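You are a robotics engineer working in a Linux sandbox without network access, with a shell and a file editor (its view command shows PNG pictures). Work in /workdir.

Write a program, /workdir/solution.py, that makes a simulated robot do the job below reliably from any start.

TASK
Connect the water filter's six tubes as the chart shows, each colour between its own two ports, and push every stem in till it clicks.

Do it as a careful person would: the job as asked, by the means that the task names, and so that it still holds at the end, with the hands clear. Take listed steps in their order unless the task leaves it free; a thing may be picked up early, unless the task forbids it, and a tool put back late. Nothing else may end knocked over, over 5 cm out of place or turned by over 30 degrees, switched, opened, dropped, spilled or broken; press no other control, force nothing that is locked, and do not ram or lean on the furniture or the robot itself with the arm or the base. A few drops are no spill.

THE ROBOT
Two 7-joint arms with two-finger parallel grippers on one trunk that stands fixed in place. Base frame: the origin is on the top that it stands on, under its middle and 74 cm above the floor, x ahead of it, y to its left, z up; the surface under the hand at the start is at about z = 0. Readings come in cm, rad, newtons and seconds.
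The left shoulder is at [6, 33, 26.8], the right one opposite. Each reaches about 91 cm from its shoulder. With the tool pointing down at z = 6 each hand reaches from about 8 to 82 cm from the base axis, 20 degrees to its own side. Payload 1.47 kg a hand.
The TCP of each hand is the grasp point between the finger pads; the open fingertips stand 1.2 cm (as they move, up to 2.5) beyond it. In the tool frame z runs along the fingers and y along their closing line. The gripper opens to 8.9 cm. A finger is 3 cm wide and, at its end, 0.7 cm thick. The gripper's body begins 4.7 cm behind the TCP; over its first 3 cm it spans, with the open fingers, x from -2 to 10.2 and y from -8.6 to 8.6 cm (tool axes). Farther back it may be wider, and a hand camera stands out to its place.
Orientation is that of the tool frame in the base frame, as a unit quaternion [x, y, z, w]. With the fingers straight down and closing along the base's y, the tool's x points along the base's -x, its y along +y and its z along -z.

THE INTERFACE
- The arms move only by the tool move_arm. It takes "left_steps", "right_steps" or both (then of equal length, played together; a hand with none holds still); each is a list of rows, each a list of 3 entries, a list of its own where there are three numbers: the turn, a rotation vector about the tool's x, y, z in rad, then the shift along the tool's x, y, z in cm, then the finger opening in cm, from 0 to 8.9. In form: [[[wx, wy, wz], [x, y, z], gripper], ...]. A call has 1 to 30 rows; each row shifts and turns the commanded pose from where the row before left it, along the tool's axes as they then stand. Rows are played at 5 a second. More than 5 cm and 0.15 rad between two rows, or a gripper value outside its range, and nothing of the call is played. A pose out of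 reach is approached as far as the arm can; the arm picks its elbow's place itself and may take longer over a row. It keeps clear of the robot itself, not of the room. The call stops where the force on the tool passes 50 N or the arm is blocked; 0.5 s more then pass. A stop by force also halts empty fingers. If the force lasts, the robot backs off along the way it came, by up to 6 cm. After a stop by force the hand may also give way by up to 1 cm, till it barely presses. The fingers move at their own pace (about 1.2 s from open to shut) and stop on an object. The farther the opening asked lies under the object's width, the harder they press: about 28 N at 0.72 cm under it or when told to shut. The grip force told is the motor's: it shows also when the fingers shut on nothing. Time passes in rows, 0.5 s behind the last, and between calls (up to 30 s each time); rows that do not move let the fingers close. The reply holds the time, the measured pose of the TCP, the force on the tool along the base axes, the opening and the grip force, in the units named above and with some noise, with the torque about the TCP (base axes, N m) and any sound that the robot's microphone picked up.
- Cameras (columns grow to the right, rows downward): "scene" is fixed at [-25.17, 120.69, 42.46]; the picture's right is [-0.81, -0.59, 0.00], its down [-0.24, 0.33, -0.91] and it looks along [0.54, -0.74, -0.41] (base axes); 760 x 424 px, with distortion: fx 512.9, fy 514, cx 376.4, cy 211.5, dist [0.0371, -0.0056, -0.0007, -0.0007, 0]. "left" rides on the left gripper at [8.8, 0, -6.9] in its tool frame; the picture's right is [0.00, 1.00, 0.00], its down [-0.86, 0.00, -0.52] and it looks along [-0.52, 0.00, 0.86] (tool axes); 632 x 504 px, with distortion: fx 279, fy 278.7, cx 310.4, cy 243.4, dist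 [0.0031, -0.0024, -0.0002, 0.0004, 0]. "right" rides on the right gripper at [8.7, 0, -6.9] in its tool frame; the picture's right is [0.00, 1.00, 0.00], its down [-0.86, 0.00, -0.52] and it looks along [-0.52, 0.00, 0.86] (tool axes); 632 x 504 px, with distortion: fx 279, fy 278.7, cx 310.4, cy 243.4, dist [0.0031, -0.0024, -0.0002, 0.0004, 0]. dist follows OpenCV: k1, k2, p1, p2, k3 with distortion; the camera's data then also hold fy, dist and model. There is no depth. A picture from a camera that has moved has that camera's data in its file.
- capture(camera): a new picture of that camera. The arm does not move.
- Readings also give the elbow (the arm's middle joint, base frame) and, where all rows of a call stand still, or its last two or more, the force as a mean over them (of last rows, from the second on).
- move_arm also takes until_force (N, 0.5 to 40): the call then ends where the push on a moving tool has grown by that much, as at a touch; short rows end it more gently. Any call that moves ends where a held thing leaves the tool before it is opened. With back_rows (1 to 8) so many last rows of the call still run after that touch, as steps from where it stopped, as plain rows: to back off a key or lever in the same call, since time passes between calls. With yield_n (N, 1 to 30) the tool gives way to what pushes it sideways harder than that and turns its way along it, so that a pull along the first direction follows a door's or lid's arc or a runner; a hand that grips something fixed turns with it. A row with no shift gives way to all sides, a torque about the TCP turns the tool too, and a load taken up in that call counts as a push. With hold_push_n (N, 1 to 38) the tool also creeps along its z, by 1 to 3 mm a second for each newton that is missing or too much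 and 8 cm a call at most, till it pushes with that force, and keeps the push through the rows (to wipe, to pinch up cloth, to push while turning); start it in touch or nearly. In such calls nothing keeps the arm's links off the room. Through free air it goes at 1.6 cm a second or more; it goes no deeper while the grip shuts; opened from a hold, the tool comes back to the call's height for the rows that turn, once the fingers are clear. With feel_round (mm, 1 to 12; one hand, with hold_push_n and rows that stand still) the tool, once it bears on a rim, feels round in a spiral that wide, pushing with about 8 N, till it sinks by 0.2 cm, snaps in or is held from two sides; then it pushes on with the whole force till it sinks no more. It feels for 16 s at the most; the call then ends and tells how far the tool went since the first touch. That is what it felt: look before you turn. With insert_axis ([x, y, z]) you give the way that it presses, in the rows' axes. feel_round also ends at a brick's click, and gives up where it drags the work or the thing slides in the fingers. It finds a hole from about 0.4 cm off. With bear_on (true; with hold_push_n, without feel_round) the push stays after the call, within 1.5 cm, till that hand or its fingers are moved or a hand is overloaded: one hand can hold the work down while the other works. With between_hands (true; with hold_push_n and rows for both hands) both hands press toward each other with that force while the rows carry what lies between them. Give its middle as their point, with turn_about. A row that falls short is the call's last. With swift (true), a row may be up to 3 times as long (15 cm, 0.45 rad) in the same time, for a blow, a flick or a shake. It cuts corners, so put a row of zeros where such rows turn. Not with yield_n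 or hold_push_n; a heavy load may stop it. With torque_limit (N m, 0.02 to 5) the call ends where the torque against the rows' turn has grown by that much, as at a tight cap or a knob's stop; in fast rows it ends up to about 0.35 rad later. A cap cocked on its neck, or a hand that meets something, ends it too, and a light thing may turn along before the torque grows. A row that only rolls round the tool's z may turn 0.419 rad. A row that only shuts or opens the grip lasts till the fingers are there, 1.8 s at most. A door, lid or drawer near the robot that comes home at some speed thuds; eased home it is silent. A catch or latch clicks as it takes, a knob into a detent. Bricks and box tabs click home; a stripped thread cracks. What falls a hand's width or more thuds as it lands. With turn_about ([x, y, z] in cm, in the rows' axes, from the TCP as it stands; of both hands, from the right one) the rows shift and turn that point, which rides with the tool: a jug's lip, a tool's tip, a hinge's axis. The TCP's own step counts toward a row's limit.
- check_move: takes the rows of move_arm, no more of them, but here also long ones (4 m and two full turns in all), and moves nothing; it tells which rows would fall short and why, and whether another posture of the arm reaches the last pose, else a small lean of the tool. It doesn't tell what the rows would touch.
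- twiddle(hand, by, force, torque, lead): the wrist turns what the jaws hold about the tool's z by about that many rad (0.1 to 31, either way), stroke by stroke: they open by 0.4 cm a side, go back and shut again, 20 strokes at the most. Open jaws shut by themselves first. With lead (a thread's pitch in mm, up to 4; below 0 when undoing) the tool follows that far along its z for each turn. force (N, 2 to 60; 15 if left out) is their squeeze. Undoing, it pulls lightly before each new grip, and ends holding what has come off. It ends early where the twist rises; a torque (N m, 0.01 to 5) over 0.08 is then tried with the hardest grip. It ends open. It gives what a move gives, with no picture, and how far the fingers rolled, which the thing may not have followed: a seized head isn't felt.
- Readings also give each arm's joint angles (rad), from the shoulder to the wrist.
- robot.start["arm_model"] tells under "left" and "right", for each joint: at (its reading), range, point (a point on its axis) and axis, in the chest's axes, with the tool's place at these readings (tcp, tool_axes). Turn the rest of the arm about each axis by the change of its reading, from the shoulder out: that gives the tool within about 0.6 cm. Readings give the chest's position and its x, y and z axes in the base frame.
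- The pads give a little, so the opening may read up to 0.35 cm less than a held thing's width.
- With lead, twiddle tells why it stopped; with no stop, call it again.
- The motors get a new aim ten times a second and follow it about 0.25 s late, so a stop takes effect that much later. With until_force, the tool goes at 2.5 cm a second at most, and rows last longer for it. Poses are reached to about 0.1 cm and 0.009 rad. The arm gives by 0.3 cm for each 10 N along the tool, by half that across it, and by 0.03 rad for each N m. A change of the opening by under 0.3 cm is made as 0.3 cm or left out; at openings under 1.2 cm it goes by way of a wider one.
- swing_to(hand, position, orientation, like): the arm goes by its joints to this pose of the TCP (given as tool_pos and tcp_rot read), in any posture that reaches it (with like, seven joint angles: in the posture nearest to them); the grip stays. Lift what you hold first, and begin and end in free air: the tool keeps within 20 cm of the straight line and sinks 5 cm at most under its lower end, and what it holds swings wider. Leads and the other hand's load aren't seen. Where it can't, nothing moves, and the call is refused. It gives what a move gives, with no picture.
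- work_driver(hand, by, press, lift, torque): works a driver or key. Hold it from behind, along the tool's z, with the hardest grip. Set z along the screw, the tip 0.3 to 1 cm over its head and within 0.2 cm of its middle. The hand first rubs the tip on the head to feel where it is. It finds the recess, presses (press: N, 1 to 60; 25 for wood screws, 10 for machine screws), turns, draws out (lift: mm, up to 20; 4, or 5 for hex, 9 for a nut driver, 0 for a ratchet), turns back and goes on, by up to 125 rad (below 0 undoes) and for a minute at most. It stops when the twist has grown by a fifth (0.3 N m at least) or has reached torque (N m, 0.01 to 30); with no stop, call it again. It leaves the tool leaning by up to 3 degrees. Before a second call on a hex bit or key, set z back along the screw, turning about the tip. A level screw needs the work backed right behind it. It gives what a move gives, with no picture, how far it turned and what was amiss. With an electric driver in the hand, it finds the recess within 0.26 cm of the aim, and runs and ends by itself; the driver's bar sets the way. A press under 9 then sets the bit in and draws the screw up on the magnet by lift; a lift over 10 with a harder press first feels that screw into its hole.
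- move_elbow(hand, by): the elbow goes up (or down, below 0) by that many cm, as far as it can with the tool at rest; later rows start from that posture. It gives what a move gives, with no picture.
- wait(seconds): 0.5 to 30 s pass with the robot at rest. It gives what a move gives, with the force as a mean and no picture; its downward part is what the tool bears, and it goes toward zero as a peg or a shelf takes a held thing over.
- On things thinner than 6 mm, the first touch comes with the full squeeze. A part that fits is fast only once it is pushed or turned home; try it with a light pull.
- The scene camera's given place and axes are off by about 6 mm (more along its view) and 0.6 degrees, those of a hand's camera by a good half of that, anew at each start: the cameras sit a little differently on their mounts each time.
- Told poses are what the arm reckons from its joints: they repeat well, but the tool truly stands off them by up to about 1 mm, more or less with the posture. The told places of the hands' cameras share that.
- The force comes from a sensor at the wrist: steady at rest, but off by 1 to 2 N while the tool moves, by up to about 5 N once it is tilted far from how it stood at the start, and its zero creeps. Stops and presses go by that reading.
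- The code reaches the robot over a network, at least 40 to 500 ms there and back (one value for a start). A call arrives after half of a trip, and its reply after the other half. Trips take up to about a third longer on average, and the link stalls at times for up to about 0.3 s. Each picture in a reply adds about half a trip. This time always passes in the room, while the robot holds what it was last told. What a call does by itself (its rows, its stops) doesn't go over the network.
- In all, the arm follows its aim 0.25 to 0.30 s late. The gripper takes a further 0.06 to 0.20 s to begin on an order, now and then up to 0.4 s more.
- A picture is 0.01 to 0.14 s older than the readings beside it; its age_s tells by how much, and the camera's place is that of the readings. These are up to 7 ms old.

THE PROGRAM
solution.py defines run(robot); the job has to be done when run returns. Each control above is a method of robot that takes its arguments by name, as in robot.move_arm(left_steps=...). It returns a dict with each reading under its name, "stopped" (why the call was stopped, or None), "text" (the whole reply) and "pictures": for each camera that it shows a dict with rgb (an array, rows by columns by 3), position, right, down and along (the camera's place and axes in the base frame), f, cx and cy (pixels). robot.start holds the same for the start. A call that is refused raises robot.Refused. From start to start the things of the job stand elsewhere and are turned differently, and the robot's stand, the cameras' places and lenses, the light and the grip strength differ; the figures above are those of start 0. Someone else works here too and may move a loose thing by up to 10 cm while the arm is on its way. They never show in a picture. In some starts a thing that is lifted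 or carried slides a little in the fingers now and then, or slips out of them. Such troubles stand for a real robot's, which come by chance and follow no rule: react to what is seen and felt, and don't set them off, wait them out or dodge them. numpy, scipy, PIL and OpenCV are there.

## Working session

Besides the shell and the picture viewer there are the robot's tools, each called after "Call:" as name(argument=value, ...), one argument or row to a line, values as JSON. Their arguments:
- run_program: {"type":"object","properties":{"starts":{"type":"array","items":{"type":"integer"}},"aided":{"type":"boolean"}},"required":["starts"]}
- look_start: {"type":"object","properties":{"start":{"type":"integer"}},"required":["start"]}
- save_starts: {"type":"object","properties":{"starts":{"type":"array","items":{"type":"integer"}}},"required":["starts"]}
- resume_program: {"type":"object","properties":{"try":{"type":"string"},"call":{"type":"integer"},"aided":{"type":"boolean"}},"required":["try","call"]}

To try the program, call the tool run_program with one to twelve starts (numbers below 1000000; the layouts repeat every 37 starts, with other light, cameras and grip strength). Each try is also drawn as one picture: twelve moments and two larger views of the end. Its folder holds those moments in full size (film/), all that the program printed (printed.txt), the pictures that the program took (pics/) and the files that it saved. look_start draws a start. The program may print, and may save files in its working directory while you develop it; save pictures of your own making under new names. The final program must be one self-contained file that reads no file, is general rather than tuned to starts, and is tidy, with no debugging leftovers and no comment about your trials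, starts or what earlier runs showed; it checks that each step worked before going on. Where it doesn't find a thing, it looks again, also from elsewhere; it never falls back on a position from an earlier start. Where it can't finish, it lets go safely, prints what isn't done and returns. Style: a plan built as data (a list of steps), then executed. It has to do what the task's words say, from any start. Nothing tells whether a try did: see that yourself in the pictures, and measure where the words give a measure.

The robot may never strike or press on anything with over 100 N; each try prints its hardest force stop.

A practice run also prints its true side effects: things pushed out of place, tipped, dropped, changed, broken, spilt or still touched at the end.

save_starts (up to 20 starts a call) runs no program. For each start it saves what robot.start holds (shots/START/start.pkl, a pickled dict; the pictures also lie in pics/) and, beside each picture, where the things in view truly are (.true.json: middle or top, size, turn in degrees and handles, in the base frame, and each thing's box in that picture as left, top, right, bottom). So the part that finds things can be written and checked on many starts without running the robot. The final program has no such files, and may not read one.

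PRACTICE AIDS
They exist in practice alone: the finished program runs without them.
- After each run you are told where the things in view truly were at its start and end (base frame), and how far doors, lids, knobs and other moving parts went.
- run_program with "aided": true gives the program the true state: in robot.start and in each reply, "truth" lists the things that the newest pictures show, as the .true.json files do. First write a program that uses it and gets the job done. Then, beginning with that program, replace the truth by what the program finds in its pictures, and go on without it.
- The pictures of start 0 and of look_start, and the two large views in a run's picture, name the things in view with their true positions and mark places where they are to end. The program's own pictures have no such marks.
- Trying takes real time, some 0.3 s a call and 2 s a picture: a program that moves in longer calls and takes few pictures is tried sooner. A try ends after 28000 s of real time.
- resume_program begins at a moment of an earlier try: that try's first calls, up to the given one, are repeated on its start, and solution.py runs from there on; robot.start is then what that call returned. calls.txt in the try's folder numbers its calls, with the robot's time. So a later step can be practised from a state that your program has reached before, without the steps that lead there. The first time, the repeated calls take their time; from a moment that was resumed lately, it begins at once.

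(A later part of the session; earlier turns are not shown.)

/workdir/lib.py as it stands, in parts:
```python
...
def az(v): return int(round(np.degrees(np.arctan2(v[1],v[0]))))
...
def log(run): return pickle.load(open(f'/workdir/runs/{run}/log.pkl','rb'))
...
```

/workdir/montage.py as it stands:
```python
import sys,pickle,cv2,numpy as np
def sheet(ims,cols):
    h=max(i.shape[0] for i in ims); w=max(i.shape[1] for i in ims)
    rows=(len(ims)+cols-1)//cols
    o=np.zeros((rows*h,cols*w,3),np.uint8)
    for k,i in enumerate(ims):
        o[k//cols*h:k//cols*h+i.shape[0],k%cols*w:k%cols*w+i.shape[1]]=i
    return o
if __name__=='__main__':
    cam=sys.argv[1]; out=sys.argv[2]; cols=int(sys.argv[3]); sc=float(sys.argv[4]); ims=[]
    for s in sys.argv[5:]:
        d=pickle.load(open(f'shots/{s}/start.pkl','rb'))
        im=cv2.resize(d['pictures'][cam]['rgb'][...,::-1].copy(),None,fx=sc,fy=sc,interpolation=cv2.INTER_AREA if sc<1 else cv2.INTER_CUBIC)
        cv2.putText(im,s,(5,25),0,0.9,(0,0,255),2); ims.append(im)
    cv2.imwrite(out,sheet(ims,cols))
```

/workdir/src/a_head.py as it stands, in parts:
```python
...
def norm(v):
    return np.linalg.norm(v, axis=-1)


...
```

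```bash
cd /workdir; cat src/m_job.py; cat dev/aid.py dev/r5.py
```

```text
# ---------------------------------------------------------------- the job's steps

# Eye, target and the heading of the picture's foot, in the board's frame, for the views of its ports.
PORT_VIEWS = [((-6, 9, 31), (-2, 7, 6), 0), ((1, 2, 31), (0, 7, 6), 70), ((1, 14, 31), (0, 7, 6), -70),
              ((7, 0, 33), (0, 2, 6), -150), ((1, -3, 31), (0, -8, 6), -80), ((-5, -9, 31), (-1, -7, 6), 0)]
# Corners of the parts of the table on which to look for tubes, in the board's frame.
AREAS = [((-26, 24), (24, 44)), ((-26, -44), (24, -24)), ((-16, -26), (14, 4)), ((-16, -4), (14, 26)), ((-34, -14), (-12, 28))]


def slanting(slant):
    """Directions all round that lean this far from straight up."""
    return np.cos(slant) * UP + np.sin(slant) * heading(np.radians(np.arange(0, 360, 30)))


class Job:
    def __init__(self, robot):
        self.arm = Arm(robot)
        self.room = self.planner = self.chooser = None
        self.held = self.hold = None  # the colour of the plug in the fingers, and its pose in them
        self.areas = list(AREAS)
        self.trail = []               # the postures and poses by which the held plug has been bent over
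        self.moved, self.bent = set(), set()  # tubes that have been laid elsewhere, and that have been bent over

    # ---- steps

    def make_room(self):
        """Takes the right arm out of the way and lifts the left."""
        self.arm.park_other_hand()
        self.arm.opening = 0.0
        self.arm.nudge(UP * max(0, 38 - self.arm.aim[2, 3]))

    def survey(self):
        """Finds the board, its ports and the chart's stand, and where the camera truly sits."""
        arm = self.arm
        for eye in ((25, 48, 45), (28, 42, 50), (22, 54, 50)):
            arm.glide([arm.viewpoint(eye, (eye[0] + 1, eye[1], 6), heading(0.0))], 4.5, 0.14)
            views = [arm.look()]
            rough = find_board(views[0])
            if rough is not None:
                break
        else:
            raise Trouble("the board is not seen")
        self.furnish(board_pose(*rough), views[0])
        for eye, target, foot in PORT_VIEWS:
            eye, target = place(self.room.board, np.array([eye, target]))
            tool = arm.viewpoint(eye, target, heading(rough[3] + np.radians(foot)))
            postures, price = self.planner.postures(tool[None, None], arm.joints)
            if np.isfinite(price[0]) and self.travel(postures[0, 0], tool):
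                views.append(arm.look())
        board, arm.correction = calibrate(views, rough)
        arm.white = arm.white * white_of(views[0], board)
        self.furnish(board, views[0])

    def plug_in(self, colour, port, other_port):
        """Puts one end of a tube into this port, unless it is there already."""
        if port in self.room.filled:
            return
        if other_port in self.room.filled:
            self.bend_in(colour, port, other_port)
        else:
            self.fetch(colour, port, other_port)

    def withdraw(self):
        """Takes the hand up and away from the tubes."""
        self.view_of(port_points(self.room.board), 42, UP[None])

    # ---- getting about

    def furnish(self, board, overview):
        self.room = Room(board, find_chart(overview, board))
        self.planner = Planner(self.arm.kinematics, self.room)
        self.chooser = Chooser(self.planner)

    def travel(self, q, goal, lowest=0.0):
        """Swings the arm to a posture by a free way. Tells whether it got there."""
        stops = self.planner.route(self.arm.joints, q, self.arm.opening, self.room.others(self.held), lowest)
        return stops is not None and all(self.arm.swing(stop, goal if stop is q else None) for stop in stops)

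    def carry(self, way, first, last):
        """Takes the held plug through these poses of a way."""
        arm, unloaded = self.arm, self.arm.force
        for q, plug in zip(way.postures[first:last], way.plugs[first:last]):
            self.trail.append((arm.joints, arm.aim))
            if not arm.swing(q, plug @ np.linalg.inv(way.hold)) or norm(arm.force - unloaded) > 8:
                self.chooser.failed.append(way.plugs[-1] @ np.linalg.inv(way.hold))
                raise Trouble("something holds the plug back")
            self.check_grip()

    def lift_to(self, way):
        """Lifts the held tube clear of everything and takes it to the start of a way."""
        tool = way.plugs[0] @ np.linalg.inv(way.hold)
        self.arm.nudge(UP * max(0, 31 - (self.arm.aim @ way.hold)[2, 3]), 2.5)
        self.check_grip()
        if not self.travel(way.postures[0], tool, lowest=28):
            raise Trouble("the arm did not get through with the plug")

    # ---- looking

    def view_of(self, points, distance, wanted, earlier=()):
        """A picture of the points from about this far, from about one of the wanted directions."""
        self.arm.grip(0)
        for tool, q in self.chooser.viewpoints(self.arm, points, distance, wanted, earlier)[:5]:
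            if self.travel(q, tool):
                return self.arm.look()
        raise Trouble("there is no place to look from")

    def find_loose(self, colour):
        """The plugs of a loose tube and the pictures that show them; other tubes that are seen are noted."""
        room = self.room

        def grid(area):
            return place(room.board, level_grid(*area, 10, 1).reshape(-1, 3))

        if colour in room.tubes:
            middle = room.tubes[colour].mean(0)
            self.areas.sort(key=lambda area: np.linalg.norm(grid(area).mean(0) - middle))
        for area in list(self.areas):
            self.areas.append(self.areas.pop(self.areas.index(area)))
            views, found = [], None
            while len(views) < 2 or (found is None and len(views) < 3):
                views.append(self.view_of(grid(area), 35, slanting(0.3), [view.eye for view in views]))
                found = find_tube(views, colour, room) if len(views) > 1 else None
            for other in self.loose() - {colour}:
                if other not in room.tubes or views[0].shows(views[0].project(room.tubes[other])[0]).mean() > 0.5:
                    seen = find_tube(views, other, room)
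                    room.tubes.update({other: seen[1]} if seen else {})
            if found:
                plugs, room.tubes[colour] = found
                note("  loose", colour, *plugs)
                return plugs, views
        raise Trouble("the tube is not seen")

    def loose(self):
        return {colour for colour, *ports in CHART if not self.room.filled.intersection(ports)}

    def stands_up(self, colour):
        return LENGTHS[colour] < STANDS_UP and colour not in self.bent

    def lose_sight(self, colour, port):
        """Notes that a tube that sits in this port may be anywhere in its reach, and gives that reach."""
        reach = reach_of(self.room.outlet(port), LENGTHS[colour], 0.5 if self.stands_up(colour) else 2.3)
        self.room.tubes[colour] = reach.reshape(-1, 3)
        return reach

    def find_free(self, colour, port):
        """The free plug of a tube that sits in this port, and the pictures that show it."""
        room = self.room
        points = np.r_[self.lose_sight(colour, port)[::3, 4::5, ::3].reshape(-1, 3), [room.outlet(port)]]
        distance, wanted = (28, slanting(1.0)) if self.stands_up(colour) else (40, slanting(0.4))
        views = [self.view_of(points, distance, wanted)]
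        for _ in range(5):
            views = views[-2:] + [self.view_of(points, distance, wanted, [view.eye for view in views[-2:]])]
            lines, seen = trace(views, colour, room, room.outlet(port), UP, LENGTHS[colour] + 1.6)
            plug, score, line, seen = plug_at_end(views, colour, lines, seen)
            showing = [view for view in views if shown_by(view, colour, plug) > 0.9 * SEEN]
            note("  free", colour, plug, score, seen, np.array([shown_by(view, colour, plug) for view in views]))
            if seen > SEEN and len(showing) > 1:
                room.tubes[colour] = resampled(line, 0.5)
                return plug, showing[-2:]
            if seen > SEEN:
                points, distance, wanted = np.r_[line[::4], line[-5:]], 34, slanting(0.6)
        raise Trouble("the free plug is not seen")

    def look_across(self, colour, way, views):
        """The frame of a hanging plug once it is at rest, from a close look across the hand's way to it."""
        plug = first = way.plugs[1]
        wanted = about_axis(plug, np.radians([-90, -75, -60, 60, 75, 90]))[:, :3, 0]
        last_eye = (way.plugs[0] @ np.linalg.inv(way.hold) @ self.arm.mount)[:3, 3]
        view = self.view_of(np.linspace(plug[:3, 3], rear(plug), 3), 19, wanted, [last_eye])
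        for _ in range(12):
            plug, _ = fit_plug([view], colour, plug, (0.6, 0.6, 0.6, 0.12, 0.12), rounds=16)
            view = self.arm.look(1.0)
            later, score = fit_plug([view], colour, plug, (0.2, 0.2, 0.2, 0.03, 0.03))
            note("  across", later, score, "drift", apart(view, plug, later), apart(view, first, later))
            if score < SEEN:
                raise Trouble("the plug is not where it was")
            if apart(view, plug, later) < 0.08:
                views = [view] + (views if apart(view, first, later) < 0.8 else [])
                return fit_plug(views, colour, later, ROUGH)[0], views
        raise Trouble("the plug does not come to rest")

    # ---- handling plugs

    def fetch(self, colour, port, other_port):
        """Picks a loose tube up and plugs it in; one that lies badly is first laid somewhere better."""
        room, arm = self.room, self.arm
        plugs, views = self.find_loose(colour)
        ways = self.chooser.first_end(colour, plugs, port, room.ports[other_port] - room.ports[port], arm.joints)
        if ways is None or (ways[0].price > 10 and colour not in self.moved):
            way = self.chooser.any_grasp(colour, plugs, arm.joints)
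            if way is not None and (ways is None or way.price < ways[0].price - 4):
                note("move", colour, way.price, way.hold, way.plugs[1], way.postures[1])
                self.take(colour, way, views)
                self.moved.add(colour)
                self.lay_down()
                plugs, views = self.find_loose(colour)
                ways = self.chooser.first_end(colour, plugs, port, room.ports[other_port] - room.ports[port], arm.joints)
        if ways is None:
            raise Trouble("there is no way to take the tube")
        taking, bringing = ways
        note("first", colour, port, taking.price, bringing.price, taking.hold, taking.plugs[1], bringing.plugs[-1], taking.postures[1], bringing.postures[-1])
        self.take(colour, taking, views)
        self.lift_to(bringing)
        self.carry(bringing, 1, -1)
        self.insert(port)
        self.lose_sight(colour, port)

    def bend_in(self, colour, port, first_port):
        """Takes the free plug of a tube, bends the tube over and plugs it in."""
        room, arm = self.room, self.arm
        plug, views = self.find_free(colour, first_port)
        way = self.chooser.second_end(colour, plug, port, first_port, arm.joints)
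        if way is None:
            raise Trouble("there is no way to take the free plug")
        note("second", colour, port, way.price, way.hold, way.plugs[1], way.plugs[-1], way.postures[1], way.postures[-1])
        plug, views = self.look_across(colour, way, views)
        self.take(colour, way._replace(plugs=np.r_[[backed_off(plug, STAND_OFF), plug], way.plugs[2:]]), views)
        self.bent.add(colour)
        self.carry(way, 2, -1)
        self.insert(port)
        room.tubes[colour] = arch(room.outlet(first_port), room.outlet(port), -UP, LENGTHS[colour], np.linspace(0, 1, 50))

    def take(self, colour, way, views):
        """Goes near a plug, looks at it once more and grips it."""
        arm, from_plug = self.arm, np.linalg.inv(way.hold)
        self.chooser.failed.append(way.plugs[1] @ from_plug)
        if not self.travel(way.postures[0], way.plugs[0] @ from_plug):
            raise Trouble("there is no free way to the plug")
        arm.grip(WIDE)
        view = arm.look()
        plug, _ = fit_plug([view] + views, colour, way.plugs[1], ROUGH, rounds=18)
        alone, best = fit_plug([view], colour, plug, ROUGH)
        note("  last look", plug, shown_by(view, colour, plug), best, apart(view, plug, alone), np.array([shown_by(v, colour, plug) for v in views]), "moved", (plug[:3, 3] - way.plugs[1][:3, 3]) @ plug[:3, :3])
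        if shown_by(view, colour, plug) < max(SEEN, 0.75 * best):
            raise Trouble("the plug is not where it was")
        plug = self.room.settled(plug)
        tool = backed_off(plug, np.linspace(0, 0.4, 9)[:, None]) @ from_plug
        clear = self.planner.hand_room(tool, AJAR) > 0.03
        if not clear.any():
            raise Trouble("there is no room for the fingers")
        tool = tool[clear.argmax()]
        arm.opening = AJAR
        arm.glide([backed_off(plug, 1.8) @ from_plug], 1.2, rest=1)
        miss = (arm.aim - arm.pose)[:3, 3]
        if not arm.glide([shifted(tool, 0.6 * miss)], 0.4, until_force=8):
            note("  met", (arm.pose - tool)[:3, 3], arm.force)
            if np.linalg.norm((arm.pose - tool)[:3, 3]) > 0.3:
                raise Trouble("the fingers met something")
            arm.nudge(0.08 * plug[:3, 0])
        arm.grip(0)
        self.held, self.hold, self.trail = colour, way.hold, []
        self.check_grip()
        self.chooser.failed.pop()
        note(self.watch())

    def check_grip(self):
        if abs(self.arm.width - SHUT) > 0.2:
            raise Trouble("the plug is not in the fingers")

    def insert(self, name):
        """Seats the held plug in the port under it, and lets go."""
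        arm, port = self.arm, self.room.ports[name]
        self.chooser.failed.append(shifted(arm.aim, -UP * (HOVER + STEM)))
        if self.hold[0, 2] > 0:
            slid = slide_in_fingers(arm.look(), self.hold)
            note("  held", slid, self.watch(False))
            self.hold = shifted(self.hold, self.hold[:3, 2] * slid * (abs(slid) > 0.15))
        else:
            note("  held", self.watch())
        arm.rest()
        seat(arm, port, self.hold)
        self.room.filled.add(name)
        self.chooser.failed.pop()
        note(self.watch())
        self.let_go()

    def let_go(self):
        arm, side = self.arm, (self.arm.aim @ self.hold)[:3, 0]
        arm.grip(LOOSE)
        self.held = self.hold = None
        if not arm.glide([shifted(arm.aim, 2.5 * side + 3 * UP), shifted(arm.aim, 6 * side + 6 * UP)], 0.5, until_force=8):
            note("  CAUGHT", arm.force)
            for way in (-arm.aim[:3, 2], side, UP):
                arm.nudge(4 * way, 0.5, until_force=6)

    def lay_down(self):
        """Lays the held tube on a free part of the table."""
        colour = self.held
        way = self.chooser.lay_down(colour, self.hold, self.arm.aim @ self.hold, self.arm.joints)
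        if way is None:
            raise Trouble("there is no place to lay the tube down")
        note("lay", way.price, way.plugs[-1], way.postures[-1])
        self.lift_to(way)
        self.carry(way, 1, None)
        self.let_go()
        tip, along = way.plugs[-1][:3, 3], way.plugs[-1][:3, 2]
        self.room.tubes[colour] = np.linspace(tip, tip - along * (LENGTHS[colour] + 2 * PLUG), 60)

    def recover(self):
        """After a step has failed: gets clear of things and lets go of what the fingers hold."""
        arm = self.arm
        if self.held and arm.width > 0.3:
            arm.nudge(UP * 2.5, 0.5)
            if self.held in self.loose():
                try:
                    return self.lay_down()
                except Trouble:
                    arm.nudge(UP * min(0, 10 - arm.aim[2, 3]), 1.0, until_force=6)
            else:
                for q, tool in self.trail[:1:-1]:
                    arm.swing(q, tool)
            self.let_go()
        else:
            self.held = self.hold = None
            arm.grip(max(arm.opening, LOOSE))
            arm.nudge(4 * unit(UP - arm.aim[:3, 2]), 1.0, until_force=15)


# ---------------------------------------------------------------- the plan

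def make_plan():
    plan = [("make_room",), ("survey",)]
    for colour, first, second in CHART:
        plan += [("plug_in", colour, first, second), ("plug_in", colour, second, first)]
    return plan + [("withdraw",)]

import pickle, time, traceback, os, copy
np.set_printoptions(precision=2, suppress=True, linewidth=220)
def az(v): return int(round(np.degrees(np.arctan2(v[1], v[0]))))
def show(a):
    if isinstance(a, np.ndarray) and a.shape == (4, 4):
        return '<%s z az%d pol%d x az%d>' % (np.round(a[:3, 3], 2), az(a[:3, 2]), np.degrees(angle_between(a[:3, 2], UP)), az(a[:3, 0]))
    if isinstance(a, (float, np.floating)): return '%.2f' % a
    return str(a)
NOTES = []
def note(*a):
    NOTES.append(' '.join(show(x) for x in a))
    if __name__ in ('__main__', 'lib'): print(NOTES[-1])
class Spy:
    def __init__(s, robot, first=0):
        s.robot, s.start, s.Refused, s.n, s.log, s.truth = robot, robot.start, robot.Refused, first, [], {}
        s.known = {}; s.tag = ''; s.take(robot.start)
    def take(s, r):
        new = {}
        for t in r.get('truth') or []: new.setdefault(t['name'], []).append(t)
        s.truth = new
        for k, v in new.items():
            if len(v) == 2: s.known[k] = v; s.known[k.replace('stem plug', 'tube')] = new.get(k.replace('stem plug', 'tube'))
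    def __getattr__(s, name):
        def call(**k):
            s.n += 1
            try: r = getattr(s.robot, name)(**k)
            except s.Refused as e:
                note('REFUSED', s.n, name, e); raise
            s.take(r); s.log.append((s.n, name, dict(k, tag=s.tag), {a: b for a, b in r.items() if a != 'pictures'}, {c: {a: b for a, b in p.items() if a != 'rgb'} for c, p in (r.get('pictures') or {}).items()}))
            if r.get('stopped') and 'until_force' not in k: note('STOPPED', s.n, name, r['stopped'])
            if r.get('heard'): note('HEARD', s.n, r['heard'])
            return r
        return call
def true_plugs(truth, colour):
    out = []
    if colour + ' tube' not in truth: return out
    ends = np.array(truth[colour + ' tube'][0]['corners'])
    for p in truth.get(colour + ' stem plug', []):
        c = np.array(p['centre']); e = ends[np.argmin(np.abs(np.linalg.norm(ends - c, axis=1) - 2))]; d = unit(c - e)
        t, y = np.radians(p['tilt']), np.radians(p['yaw'] - 90)
        cands = [np.sin(t) * heading(np.array(y)) * a + np.cos(t) * UP * b for a in (1, -1) for b in (1, -1)]
        best = min(cands, key=lambda v: angle_between(v, d))
        if angle_between(best, d) < np.radians(5): d = best
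        out.append(frame(c + 2.2 * d, d, across(d)[0]))
    return out
class Aided(Job):
    def tagged(name):
        def f(s, *a, **k):
            old = s.arm.robot.tag; s.arm.robot.tag = name + ' ' + ' '.join(x for x in a if isinstance(x, str)); c0 = s.arm.reply['clock']
            try: return getattr(Job, name)(s, *a, **k)
            finally: s.arm.robot.tag = old; note('    [%s %.0f-%.0f]' % (name, c0, s.arm.reply['clock']))
        return f
    find_loose, find_free, look_across, take, insert = map(tagged, ('find_loose', 'find_free', 'look_across', 'take', 'insert'))
    def watch(s, picture=True):
        if picture: s.arm.robot.capture(camera='left')
        P = true_plugs(s.arm.robot.truth, s.held); t = 'w %.2f' % s.arm.width
        if not P: return t
        want = s.arm.pose @ s.hold; p = min(P, key=lambda p: np.linalg.norm(p[:3, 3] - want[:3, 3]))
        return '  TRUE in hand tip %s ang %s %s' % ((p[:3, 3] - want[:3, 3]) @ want[:3, :3], np.degrees(p[:3, 2] @ want[:3, :2]), t)
class Pk(pickle.Pickler):
    def persistent_id(s, o): return o.__name__ if isinstance(o, type) and globals().get(o.__name__) is o and o.__module__ == Job.__module__ else None
class Upk(pickle.Unpickler):
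    def persistent_load(s, n): return globals().get(n, Aided)
def start_number(robot):
    return next((n for n, f in pickle.load(open('/workdir/dev/fs.pkl', 'rb')).items() if f == list(robot.start['right_tool_pos']) + list(robot.start['left_tool_pos'])), -1)
def execute(robot, plan, cls, state=None, tries=3, rounds=1):
    spy = Spy(robot); t0 = time.time(); troubles = []
    if state:
        job, spy.n, spy.known = Upk(open(state, 'rb')).load(); job.arm.robot = spy; job.__class__ = cls
    else: job = cls(spy)
    def save():
        job.arm.robot = None; reply = job.arm.reply; job.arm.reply = {a: b for a, b in reply.items() if a != 'pictures'}
        v = job.arm.view
        if v is not None: job.arm.view = w = copy.copy(v); w.rgb = w.tone = None; w.maps = {}
        Pk(open('state%d.pkl' % spy.n, 'wb')).dump((job, spy.n, spy.known)); job.arm.robot = spy; job.arm.view = v
        pickle.dump(spy.log, open('log.pkl', 'wb')); open('notes.txt', 'w').write('\n'.join(NOTES) + '\n')
    try:
        for step, *args in plan + [p for p in plan if p[0] == 'plug_in'] * (rounds - 1):
            if step == 'plug_in' and args[1] in job.room.filled: continue
            for k in range(tries):
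                note('==', step, *args, 'at call', spy.n, 'clock', job.arm.reply['clock'], 'real', time.time() - t0)
                try: getattr(job, step)(*args); save(); break
                except Trouble as e:
                    note('TROUBLE', spy.n, e); troubles.append('%s: %s' % ('/'.join(args[:2]), e)); job.recover(); save()
        print('filled', len(job.room.filled), 'clock', job.arm.reply['clock'], troubles)
    except Exception:
        note(traceback.format_exc()); print(step, args, traceback.format_exc().strip().split('\n')[-1], troubles)
    finally:
        pickle.dump(spy.log, open('log.pkl', 'wb')); open('notes.txt', 'w').write('\n'.join(NOTES) + '\n')
class Dev(Aided):
    def withdraw(s):
        s.arm.robot.tag='inspect'; room=s.room; left=list(PORTS); eyes=[]
        for names in (['supply','sediment in','sediment out'],['carbon in','carbon out','membrane in','membrane waste'],['membrane pure','polisher in','polisher out'],['faucet','drain','polisher out']):
            pts=np.array([room.ports[n]+UP*h for n in names for h in (0,4)]); eyes=[]
            for k in range(2): eyes.append(s.view_of(pts,26,slanting(0.9),eyes).eye)
        Job.withdraw(s); s.arm.robot.tag=''
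def run(robot):
    execute(robot, make_plan(), Dev, tries=3)
```

```bash
cd /workdir; ls runs | tail -30; cat t27.py; cat ds.py; cat tr.py; cat t22.py
```

```text
014_start0
015_start0
015_start1
015_start10
015_start13
015_start2
015_start4
015_start5
015_start8
015_start9
016_start0
016_start1
016_start13
016_start2
016_start21
016_start24
016_start35
016_start5
016_start7
016_start9
017_start0
017_start10
017_start16
017_start2
017_start21
017_start24
017_start28
017_start3
017_start31
017_start7
from lib import *
import re
F=lambda s:np.array(s.split(),float)
for r in sorted(glob.glob('runs/016*')):
    t=open(r+'/notes.txt').read(); out=[]
    for seg in re.split(r'(?m)^(?===)',t):
        P=re.findall(r'push ([\d.]+) \[(.*?)\] (.*)',seg); m=re.search(r'(?m)^(first|second) (\w+) ([a-z ]+) [\d. ]+ <\[(.*?)\] z az(-?\d+) pol(\d+)',seg)
        if not P or not m: continue
        f=np.array([F(p[1]) for p in P]); ln=int(m[6])*(1 if m[5]=='0' else -1)
        out.append('%s%d:%.0f/%.0f@%.1f%s'%(m[2][0] if m[2]!='black' else 'k',ln,f[:,2].max(),np.linalg.norm(f[:,:2],axis=1).max(),float(P[-1][0]),'' if 'snap' in P[-1][2] else 'X'))
    g=[e[3]['left_grip_force'] for e in log(r[5:]) if 1.3<e[3].get('left_width',0)<1.45]
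    print(r[9:],'grip %.0f'%np.median(g),' '.join(out))
# data sets of logged pictures, kept small (raw pictures; Views are built on demand)
from vis import *
import re
def build(run):
    L,P=pictures_of(run); S=sorted(glob.glob(f'/workdir/runs/{run}/state*.pkl'),key=lambda f:int(f.split('state')[-1][:-4])); J=[(int(f.split('state')[-1][:-4]),f) for f in S]
    job=state(S[-1]); groups=[]; prev=None
    for n,name,k,rep,_ in L:
        if k['tag']!=prev: groups.append(dict(run=run,tag=k['tag'],views=[],state=[f for m,f in J if m<n][-1:] )); prev=k['tag']
        if name!='capture': last=rep; continue
        t={}
        for x in rep.get('truth') or []: t.setdefault(x['name'],[]).append(x)
        pic=dict(P[n]); pic.pop('rgb')
        groups[-1]['views'].append(dict(n=n,pic=pic,width=last['left_width'],truth=t,clock=last['clock'],cal=(job.arm.mount,job.arm.correction,job.arm.white)))
    return [g for g in groups if g['views'] and g['tag']]
def mk(d):
    v=View(dict(d['pic'],rgb=cv2.imread(d['pic']['file'])[...,::-1].copy()),d['width'],*d['cal']); v.n=d['n']; v.truth=d['truth']; v.clock=d['clock']; return v
def groups(prefix,runs='01[6-9]*'):
    G=[]
    for r in sorted(glob.glob('/workdir/runs/'+runs)):
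        f=r+'/groups.pkl'
        if not os.path.exists(f): pickle.dump(build(os.path.basename(r)),open(f,'wb'))
        gs=pickle.load(open(f,'rb'))
        for i,g in enumerate(gs): g['before']=gs[max(0,i-2):i]; g['after']=gs[i+1:i+4]
        G+=[g for g in gs if g['tag'].startswith(prefix)]
    return G
def ends(views,c):
    for v in views[::-1]:
        if c+' tube' in v.truth:
            k=np.array(v.truth[c+' tube'][0]['corners']); return np.array([k[0],k[np.argmax(np.linalg.norm(k-k[0],axis=1))]])
def pmap(f,xs):
    import multiprocessing as mp; cv2.setNumThreads(1)
    with mp.Pool(2) as p: return p.map(f,xs,chunksize=1)
if __name__=='__main__':
    import collections; print(collections.Counter(' '.join(g['tag'].split()[:2]) for g in groups('')))
#!/usr/bin/env python3
# tr.py run [pattern]: the steps that ended in trouble
import sys,re
run=sys.argv[1]; pat=sys.argv[2] if len(sys.argv)>2 else ''
t=open(f'/workdir/runs/{run}/notes.txt').read()
for seg in re.split(r'(?m)^(?===)',t):
    if ('TROUBLE' in seg or 'STOPPED' in seg or pat.startswith('+')) and pat.lstrip('+') in seg.split('\n')[0]:
        L=[l for l in seg.split('\n') if l and 'HEARD' not in l and 'candidate' not in l and not l.startswith('    [') and 'twist' not in l]
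        out=[];n=0
        for l in L:
            l=re.sub(r'np.float64\((\d\.\d\d)\d*\)',r'\1',l); l=re.sub(r'( \[[^\]]{34,}\])+$','',l); l=re.sub(' +',' ',l)
            n=n+1 if l.startswith(' probe') else 0
            if n<=3: out.append(l[:200])
        print('\n'.join(out))
from ds import *
import lib
lib.CERTAIN=9; lib.SEEN_WELL=0.22
def one(g):
    job=state(g['state'][0]); room=job.room; V=[mk(d) for d in g['views'][:2]]; out=[]
    for c in {g['tag'].split()[1]}|(job.loose()&{'white','black'}):
        C=[]; lib.note=lambda *a:C.append(a[2:]); t0=time.time(); find_tube(V,c,room); dt=time.time()-t0
        E=ends(V,c); vis=None if E is None else np.mean([v.shows(v.project(E)[0]) for v in V])
        rec=[]
        for p,s,o,sn,m in C:
            ok=-1
            if E is not None:
                d=np.linalg.norm(E-rear(p),axis=1); ok=int(d.min()<1.0)
            rec.append((ok,s,o,sn,m))
        out.append((g['run'][9:],g['views'][0]['n'],c,vis,dt,rec))
    return out
if __name__=='__main__':
    R=sum(pmap(one,groups('find_loose')),[]); pickle.dump(R,open('v/t22.pkl','wb'))
    for c in LENGTHS:
        X=[r for r in R if r[2]==c]; print(c,len(X),'time %.1f'%np.mean([r[4] for r in X]))
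        T=[max([x[4] for x in r[5] if x[0]==1],default=0) for r in X if r[3]==1]; F=[max([x[4] for x in r[5] if x[0]!=1],default=0) for r in X]
        print('  true',np.sort(T)); print('  false',np.sort(F)[-12:]); print('  margin',np.sort([max([x[4] for x in r[5] if x[0]==1],default=0)-max([x[4] for x in r[5] if x[0]!=1],default=0) for r in X if r[3]==1])[:8])
```

```bash
cd /workdir; cat lib.py; cat mock.py; cat show.py; cat vis.py
```

```text
import glob,pickle,sys,time,os
for _f in sorted(glob.glob('/workdir/src/[a-y]_*.py')): exec(compile(open(_f).read(),_f,'exec'))
np.set_printoptions(precision=2,suppress=True,linewidth=200)
from montage import sheet
def tool_of(r): return pose(Rot.from_quat(r['left_tcp_rot']).as_matrix(), r['left_tool_pos'])
def survey(run):
    s=int(run.split('start')[1]); st=pickle.load(open(f'/workdir/shots/{s}/start.pkl','rb'))
    mount=np.linalg.inv(tool_of(st))@camera_pose(st['pictures']['left'])
    V=[];truth=[]
    for name,k,r in pickle.load(open(f'/workdir/runs/{run}/log.pkl','rb')):
        if name!='capture': last=r
        else: V.append(View(r['pictures']['left'],last['left_width'],mount,np.eye(4))); truth.append(r['truth']); V[-1].pic=r['pictures']['left']
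    return V,mount,truth
exec(open('/workdir/dev/aid.py').read().split('class Spy')[0])
def az(v): return int(round(np.degrees(np.arctan2(v[1],v[0]))))
def lean(h): return int(round(np.degrees(np.arctan2(h[0,2],h[2,2]))))
_src=open('/workdir/dev/aid.py').read(); exec(_src[_src.index('class Spy'):])
def state(path): return Upk(open(path,'rb')).load()[0]
def log(run): return pickle.load(open(f'/workdir/runs/{run}/log.pkl','rb'))
def pictures_of(run):
    L=log(run); fs=sorted(glob.glob(f'/workdir/runs/{run}/pics/*_left.png'),key=lambda f:int(os.path.basename(f).split('_')[0]))
    caps=[e for e in L if e[1]=='capture']; fs=fs[-len(caps):]; out={}
    for e,f in zip(caps,fs): out[e[0]]=dict(e[4]['left'],rgb=cv2.imread(f)[...,::-1].copy(),file=f)
    return L,out
def views_of(run):
    L,P=pictures_of(run); S=sorted(glob.glob(f'/workdir/runs/{run}/state*.pkl'),key=lambda f:int(f.split('state')[-1][:-4])); job=state(S[-1]); V=[]
    for n,name,k,rep,_ in L:
        if name!='capture': last=rep; continue
        v=View(P[n],last['left_width'],job.arm.mount,job.arm.correction,getattr(job.arm,'white',None) if hasattr(job.arm,'white') else white_of(View(P[min(P)],0,job.arm.mount,job.arm.correction,1),job.room.board)); v.tag=k['tag']; v.n=n; v.file=P[n]['file']; v.truth={}; v.reply=last
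        for t in rep.get('truth') or []: v.truth.setdefault(t['name'],[]).append(t)
        V.append(v)
    return job,V
class Replay:
    class Refused(Exception): pass
    def __init__(s,run,first=0):
        s.L,s.P=pictures_of(run); s.L={e[0]:e for e in s.L}; s.n=first; s.start=pickle.load(open('/workdir/shots/%d/start.pkl'%(int(run.split('start')[1])%37),'rb'))
    def __getattr__(s,name):
        def call(**k):
            s.n+=1; s.asked=(name,k)
            if s.n not in s.L: raise s.Refused('not in log')
            e=s.L[s.n]; assert e[1]==name,(s.n,e[1],name)
            return dict(e[3],pictures={'left':s.P[s.n]} if s.n in s.P else {})
        return call
from lib import *
import json
class Mock:
    class Refused(Exception): pass
    def __init__(s,n):
        s.start=pickle.load(open(f'/workdir/shots/{n}/start.pkl','rb')); s.K=Kinematics(s.start); s.T=tool_of(s.start); s.q=np.array(s.start['left_joint angles']); s.w=8.9; s.clock=0
        s.mount=np.linalg.inv(s.T)@camera_pose(s.start['pictures']['left']); th={}
        for c in ('right','scene','left'):
            for t in json.load(open(glob.glob(f'/workdir/shots/{n}/pics/*{c}.true.json')[0]))['things']:
                if 'corners' in t: th[t['name'].split()[0]]=np.array(t['corners'])
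        s.plugs={}
        for c,k in th.items():
            a=k[0]; b=k[np.argmax(np.linalg.norm(k-a,axis=1))]; d=unit(b-a); a[2]=b[2]=0.7; d=unit(b-a); s.plugs[c]=[frame(a-4.2*d,-d,UP),frame(b+4.2*d,d,UP)]
        s.held=None; s.job=None
    def truth(s):
        out=[]
        for c,P in s.plugs.items():
            out.append(dict(name=c+' tube',corners=[p[:3,3]-4.2*p[:3,2] for p in P]))
            for p in P: out.append(dict(name=c+' stem plug',centre=p[:3,3]-2.2*p[:3,2],yaw=np.degrees(np.arctan2(p[1,2],p[0,2]))+90,tilt=np.degrees(angle_between(p[:3,2],UP))))
        return out
    def reply(s,**k):
        if s.held: c,i,H=s.held; s.plugs[c][i]=s.T@H
        r=dict(s.start); r.update({'left_tool_pos':s.T[:3,3],'left_tcp_rot':Rot.from_matrix(s.T[:3,:3]).as_quat(),'left_joint angles':s.q,'left_width':s.w,'stopped':None,'text':'','clock':s.clock,'truth':s.truth()}); r.pop('pictures'); r.update(k); return r
    def move_arm(s,left_steps=(),right_steps=(),**k):
        s.clock+=0.2*len(left_steps)+0.8; heard=None
        for w,d,g in left_steps:
            assert np.linalg.norm(d)<=5 and np.linalg.norm(w)<=.15
            s.T=s.T@pose(rotation(w),d); q,ok=s.K.solve(s.T[None],s.q[None],8,0.05); s.q=q[0]
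            if g==0 and s.w>1.5:
                s.w=0
                for c,P in s.plugs.items():
                    for i,p in enumerate(P):
                        if np.linalg.norm(p[:3,3]-3*p[:3,2]-(s.T@[0,0,2,1])[:3])<2: s.held=(c,i,np.linalg.inv(s.T)@p); s.w=1.39
            elif g>0:
                s.w=g
                if s.held:
                    c,i,H=s.held; s.held=None; p=s.plugs[c][i]; o=s.plugs[c][1-i]
                    if p[2,3]<2: s.plugs[c][i]=p=shifted(p,UP*(.7-p[2,3])); s.plugs[c][1-i]=frame(p[:3,3]-p[:3,2]*(LENGTHS[c]+8.4),-p[:3,2],UP)
                    if o[2,3]<3 and p[2,3]>4:
                        b=rear(p); away=-unit(p[:3,0]*[1,1,0]); d=unit(0.8*away-0.6*UP)
                        s.plugs[c][1-i]=frame(b+UP*22.4,UP,away) if LENGTHS[c]<20 else frame(b+away*(LENGTHS[c]-2)+UP*(26-LENGTHS[c]+.5),d,UP)
        if s.held and 4<(s.T@s.held[2])[2,3]<4.75: heard='snap'
        return s.reply(heard=heard)
    def swing_to(s,hand,position,orientation,like):
        s.clock+=0.9+1.1*np.abs(np.array(like)-s.q).max(); s.T=pose(Rot.from_quat(orientation).as_matrix(),position); s.q=np.array(like); return s.reply()
    def wait(s,seconds): s.clock+=seconds+.3; return s.reply()
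    def capture(s,camera):
        p=dict(s.start['pictures']['left']); C=s.T@s.mount; p.update(position=C[:3,3],right=C[:3,0],down=C[:3,1],along=C[:3,2]); return dict(pictures={camera:p},truth=s.truth())
def find_board(v): return np.array([31.2,48,0,0.])
def calibrate(V,r): return board_pose(*r),np.eye(4)
import lib; lib.find_board=find_board; lib.calibrate=calibrate; lib.find_chart=lambda v,b: chart_pose(*np.array([46,47,0.]))
M=None
def m_tube(views,c,room):
    P=M.plugs[c]
    if min(views[0].shows(views[0].project(p[:3,3])[0]) for p in P)==0: return None
    P=[room.settled(p) for p in P]
    return P,resampled(np.array([P[0][:3,3],rear(P[0]),rear(P[1]),P[1][:3,3]]),0.5)
def m_end(views,c,lines,seen):
    o=lines; p=max(M.plugs[c],key=lambda p:np.linalg.norm(p[:3,3]-o)); return p,.6,np.r_[arch(o,rear(p),p[:3,2],LENGTHS[c],np.linspace(0,1,40)),np.linspace(rear(p),p[:3,3],5)],.6
lib.find_tube=m_tube; lib.trace=lambda v,c,r,s,w,l:(s,None); lib.plug_at_end=m_end; lib.fit_plug=lambda v,c,p,*a,**k:(p,.6); lib.white_of=lambda *a:1
lib.shown_by=lambda v,c,p:.6*v.shows(v.project(p[:3,3]-2*p[:3,2])[0]); lib.slide_in_fingers=lambda v,h:0.
if __name__=='__main__':
    exec(open('/workdir/'+sys.argv[1]).read(),lib.__dict__); os.makedirs('/tmp/m%d'%os.getpid(),exist_ok=True); os.chdir('/tmp/m%d'%os.getpid())
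    for n in sys.argv[2:]:
        n,*bx=n.split(':'); bx=float(bx[0]) if bx else 31.2
        lib.find_board=lambda v:np.array([bx,48,0,0.]); lib.find_chart=lambda v,b: chart_pose(*np.array([bx+15,47,0.]))
        print('#####',n); M=Mock(int(n)); lib.run(M)
    os.system('rm -r /tmp/m%d'%os.getpid())
# show.py run n1 n2 ... : logged pictures side by side (crop around a point with @x,y,z)
from ds import *
def views_at(run,ns):
    D={d['n']:d for g in groups('',run) for d in g['views']}; return [mk(D[min(D,key=lambda m:abs(m-n))]) for n in ns]
def crop(v,im,pt,s,w=640,h=480):
    c=(v.project(np.array(pt,float))[0]*s).astype(int); x0=int(np.clip(c[0]-w//2,0,max(0,im.shape[1]-w))); y0=int(np.clip(c[1]-h//2,0,max(0,im.shape[0]-h))); return cv2.copyMakeBorder(im,0,h,0,w,0)[y0:y0+h,x0:x0+w]
if __name__=='__main__':
    ims=[]; pt=None; s=2
    for a in sys.argv[1:]:
        if a.startswith('@'): pt=[float(x) for x in a[1:].split(',')]
        elif a.startswith('x'): s=float(a[1:])
        elif '_' in a: run=a
        else:
            v=views_at(run,[int(a)])[0]; print(run,v.n,'eye',v.eye)
            ims.append(crop(v,draw(v,scale=s),pt,s) if pt else cv2.resize(draw(v),(640,480)))
    cv2.imwrite('v/a.png',sheet(ims,2 if len(ims) in(2,4) else 3))
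from lib import *
def draw(v,plugs=(),lines=(),scale=1):
    im=np.clip(v.rgb,0,255)[...,::-1].astype(np.uint8).copy(); im=cv2.resize(im,None,fx=scale,fy=scale,interpolation=cv2.INTER_CUBIC)
    for l in lines:
        for p in v.project(l)[0]: cv2.circle(im,tuple(np.round((p+.5)*scale-.5).astype(int)),1,(255,0,255),-1)
    for p in plugs:
        a,b=np.round((v.project(np.array([p[:3,3],rear(p)]))[0]+.5)*scale-.5).astype(int); cv2.line(im,tuple(a),tuple(b),(255,255,0),1); cv2.circle(im,tuple(a),2,(0,0,255),-1)
    return im
def err(p,P):
    if not P: return 'no truth'
    t=min(P,key=lambda t:np.linalg.norm(t[:3,3]-p[:3,3])); return 'd %s ang %.1f'%((p[:3,3]-t[:3,3]),np.degrees(angle_between(p[:3,2],t[:3,2])))
if __name__=='__main__':
  ims=[]
  for r in ['015_start4','015_start13','015_start2','015_start5']:
    job,V=views_of(r); A=[v for v in V if v.tag.startswith('after')]; _,c,*port=A[0].tag.split(); port=' '.join(port)
    t0=time.time(); lines,seen=trace(A,c,job.room,job.room.outlet(port),UP,LENGTHS[c]+1.6); t1=time.time()
    p,s,l,sn=plug_at_end(A,c,lines,seen); print(r,c,'%.2f %.2f'%(s,sn),err(p,true_plugs(A[-1].truth,c)),'%.2f %.2f'%(t1-t0,time.time()-t1))
    ims+=[draw(v,[p],[l])[:340] for v in A]
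    C=[v for v in V if v.tag.startswith('close') and v.n>A[0].n]
    for k in (2,3):
        q,s=fit_plug(lambda *a:plug_score(C[:k],c,*a),p,(.4,.4,.4),0.12); print('   close',k,'%.2f'%s,err(q,true_plugs(C[k-1].truth,c)),show(q))
  cv2.imwrite('v/a.png',sheet(ims,3))
```

```bash
cd /workdir; export OMP_NUM_THREADS=1 OPENBLAS_NUM_THREADS=1; cat > t27.py <<'E'
from lib import *
import re
F=lambda s:np.array(s.split(),float)
for r in sorted(glob.glob('runs/'+sys.argv[1])):
    t=open(r+'/notes.txt').read(); out=[]
    for seg in re.split(r'(?m)^(?===)',t):
        P=re.findall(r'push (-?[\d.]+) \[(.*?)\] (.*)',seg); m=re.search(r'(?m)^(first|second) (\w+) ([a-z ]+) [\d. ]+ <\[(.*?)\] z az(-?\d+) pol(\d+)',seg)
        if not P or not m: continue
        f=np.array([F(p[1]) for p in P]); ln=int(m[6])*(1 if m[5]=='0' else -1); npr=seg.count('  probe')
        out.append('%s%d:p%d,%.0f/%.0f@%.1f%s'%(m[2][0] if m[2]!='black' else 'k',ln,npr,f[:,2].max(),np.linalg.norm(f[:,:2],axis=1).max(),float(P[-1][0]),'' if 'snap' in P[-1][2] else 'X'))
    g=[e[3]['left_grip_force'] for e in log(r[5:]) if 1.3<e[3].get('left_width',0)<1.45]
    print(r[9:],'grip %.0f'%np.median(g),' '.join(out))
E
python3 t27.py '017*'
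```

```text
start0 grip 28 g34:p1,22/3@1.6 g-62:p1,9/2@1.7 w26:p2,17/3@1.6 w-62:p1,16/3@1.6 b34:p3,17/2@1.7 b32:p1,15/4@1.7 y34:p6,22/3@1.7 y-62:p1,12/2@1.7 k34:p14,25/3@1.7 k45:p1,14/2@1.8 r34:p1,11/3@1.6 r32:p1,21/3@1.8
start10 grip 28 g34:p5,22/3@1.6 g-62:p1,19/2@1.7 w34:p3,12/3@1.6 w45:p1,21/3@1.5 b34:p4,18/3@1.6 b59:p4,20/3@1.6 y34:p4,9/3@1.5 y-75:p3,15/2@1.7 k26:p1,10/3@1.4 k32:p1,10/3@1.6 r26:p5,16/3@1.5 r32:p14,9/2@1.6
start16 grip 28 g34:p1,17/2@1.8 g-62:p1,15/2@1.6 w26:p1,15/3@1.7 w45:p1,11/3@1.8 b34:p1,15/2@1.6 b32:p1,14/3@1.7 y26:p1,12/4@1.7 y-75:p1,30/4@1.6 k26:p1,9/1@1.7 k45:p1,10/2@1.6 r26:p1,13/3@1.7 r32:p1,13/2@1.7
start2 grip 28 g34:p3,14/3@1.6 g-62:p1,10/1@1.6 w34:p2,12/2@1.6 b34:p1,10/3@1.8 b-75:p1,17/2@1.6 y34:p1,12/3@1.6 k34:p2,18/2@1.6 k-75:p3,13/2@1.6 r26:p2,12/3@1.6 r32:p1,14/2@1.7
start21 grip 28 g34:p10,16/3@1.7 w26:p3,17/3@1.6 w45:p5,16/1@1.5 b34:p3,18/3@1.6 b45:p3,15/2@1.6 y34:p1,14/4@1.5 y-75:p1,12/3@1.6 k26:p1,15/3@1.7 k32:p3,12/2@1.6 r26:p2,14/3@1.7 r45:p1,20/3@1.7
start24 grip 28 g34:p6,20/3@1.6 g-62:p2,20/2@1.6 w26:p3,18/3@1.7 w45:p5,11/2@1.5 b34:p5,20/3@1.5 b34:p1,10/4@1.6 y26:p5,15/3@1.6 y-75:p3,13/2@1.6 k26:p2,11/2@1.5 k32:p5,15/3@1.5 r26:p5,34/5@1.6 r32:p1,9/2@1.7
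start28 grip 28 g34:p2,10/3@1.6 g-62:p5,15/1@1.5 w26:p7,17/3@1.5 w-62:p3,14/3@1.5 b34:p5,15/2@1.6 b32:p1,19/3@1.6 y34:p1,19/4@1.5 y-75:p1,9/2@1.5 k26:p5,10/2@1.5 k32:p1,9/3@1.5 r34:p2,11/2@1.6 r32:p1,15/3@1.5
start3 grip 28 g34:p5,17/2@1.5 g-62:p1,16/3@1.6 w34:p11,20/3@1.6 w-62:p4,11/1@1.5 b34:p11,20/3@1.6 b59:p4,18/1@1.5 y34:p2,15/3@1.6 y-75:p1,15/2@1.6 k26:p5,10/3@1.5 k45:p2,12/3@1.6 r26:p1,14/5@1.5 r45:p16,11/2@0.5X r32:p1,22/2@1.6
start31 grip 28 g34:p1,17/3@1.6 g-62:p1,13/3@1.7 w34:p1,15/2@1.6 w45:p2,12/3@1.7 y26:p1,16/4@1.6 y-75:p3,13/3@1.6 k26:p1,15/2@1.7 k45:p1,12/2@1.7 r26:p2,17/4@1.6 r32:p1,21/2@1.7
start7 grip 28 g34:p1,11/3@1.5 g-62:p1,12/2@1.6 w34:p5,19/2@1.6 w45:p3,9/4@1.5 b34:p5,10/2@1.6 b32:p1,17/3@1.7 y26:p8,14/4@1.5 y-75:p5,12/3@1.6 k26:p4,10/1@1.5 k45:p4,11/1@1.5 r26:p1,20/3@1.7 r32:p1,9/3@1.7
```

```bash
cd /workdir; python3 tr.py 017_start3 red | head -80
```

```text
== plug_in red supply sediment in at call 661 clock 1039.50 real 2931.22
 free red <[37.58 53.53 26.61] z az-32 pol52 x az-120> 0.33 0.48 [0.43 0.34]
second red supply 2.00 <[2.4 0. 4.14] z az0 pol45 x az0> <[37.58 53.53 26.61] z az-32 pol52 x az124> <[34.28 68.48 4.66] z az-126 pol180 x az75>
 across <[39.71 52.73 23.75] z az-33 pol54 x az123> 0.51 drift 0.01 1.44
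 last look <[40.93 53.22 22.06] z az-22 pol71 x az108> 0.60 0.61 0.10 [0.55] moved [-1.29 -1.33 0.29]
 TRUE in hand tip [-0.31 0.07 -0.17] ang [-7.79 0.6 ] w 1.36
 held -0.25 TRUE in hand tip [-0.22 -0.08 -0.24] ang [-6.74 -2.04] w 1.36
 probe [0. 0. 0.] -> [-0.05 0.04 -0.02] [-1.1 -0.2 2.1]
 probe [-0.04 -0.2 0.04] -> [ 0.01 -0.24 0.02] [-1.3 0. 1.8]
 probe [0.08 0.24 0.03] -> [-0.01 0.29 -0.31] [-2.6 2.5 1.6]
 push 0.35 [-2.11 -0.1 3.79] 1.36
 push 0.40 [-2.23 -0.62 7.06] 1.36
 push 0.48 [-1.26 -0.16 8.42] 1.36
 push 0.52 [-1.83 0.4 11.27] 1.36
 probe [ 0.12 0.28 -0.02] -> [ 0.1 0.27 -0.08] [-1.6 0. 1.6]
 probe [0.16 0.08 0.04] -> [0.29 0.09 0.02] [-1.5 0.1 2.2]
 probe [-0.04 0.4 -0. ] -> [ 0. 0.36 -0.14] [-1.2 -1.2 1.8]
 push 0.40 [-0.79 -0.96 5.21] 1.36
 push 0.45 [-0.34 0.8 6.18] 1.36
 push 0.48 [-0.75 0.46 8.66] 1.36
 probe [-0.08 0.16 0.01] -> [-0.05 0.26 -0.35] [-1.1 0.8 2.2]
 push 0.38 [-0.71 -0.55 5.04] 1.36
 push 0.40 [0.08 1.08 5.75] 1.36
 push 0.48 [-0.5 0.43 9.12] 1.36
 probe [-0.08 0.16 -0. ] -> [-0.09 0.12 -0.04] [-1.3 0.1 1.8]
 probe [0.16 0.36 0.01] -> [ 0.19 0.36 -0.04] [-1.7 0. 1.6]
 probe [-0.2 0.44 -0.01] -> [-0.2 0.4 0. ] [-1.3 0.3 1.9]
 push 0.36 [-2.01 1.35 1. ] 1.36
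 push 0.40 [-1.67 0.52 4.27] 1.36
 push 0.42 [-2.12 -0.03 7.27] 1.36
 push 0.53 [-1.7 -0.26 10.45] 1.36
 probe [0.08 0.16 0.01] -> [ 0.11 0.09 -0.02] [-1.2 -0.1 2. ]
TROUBLE 754 the bore was not found
```

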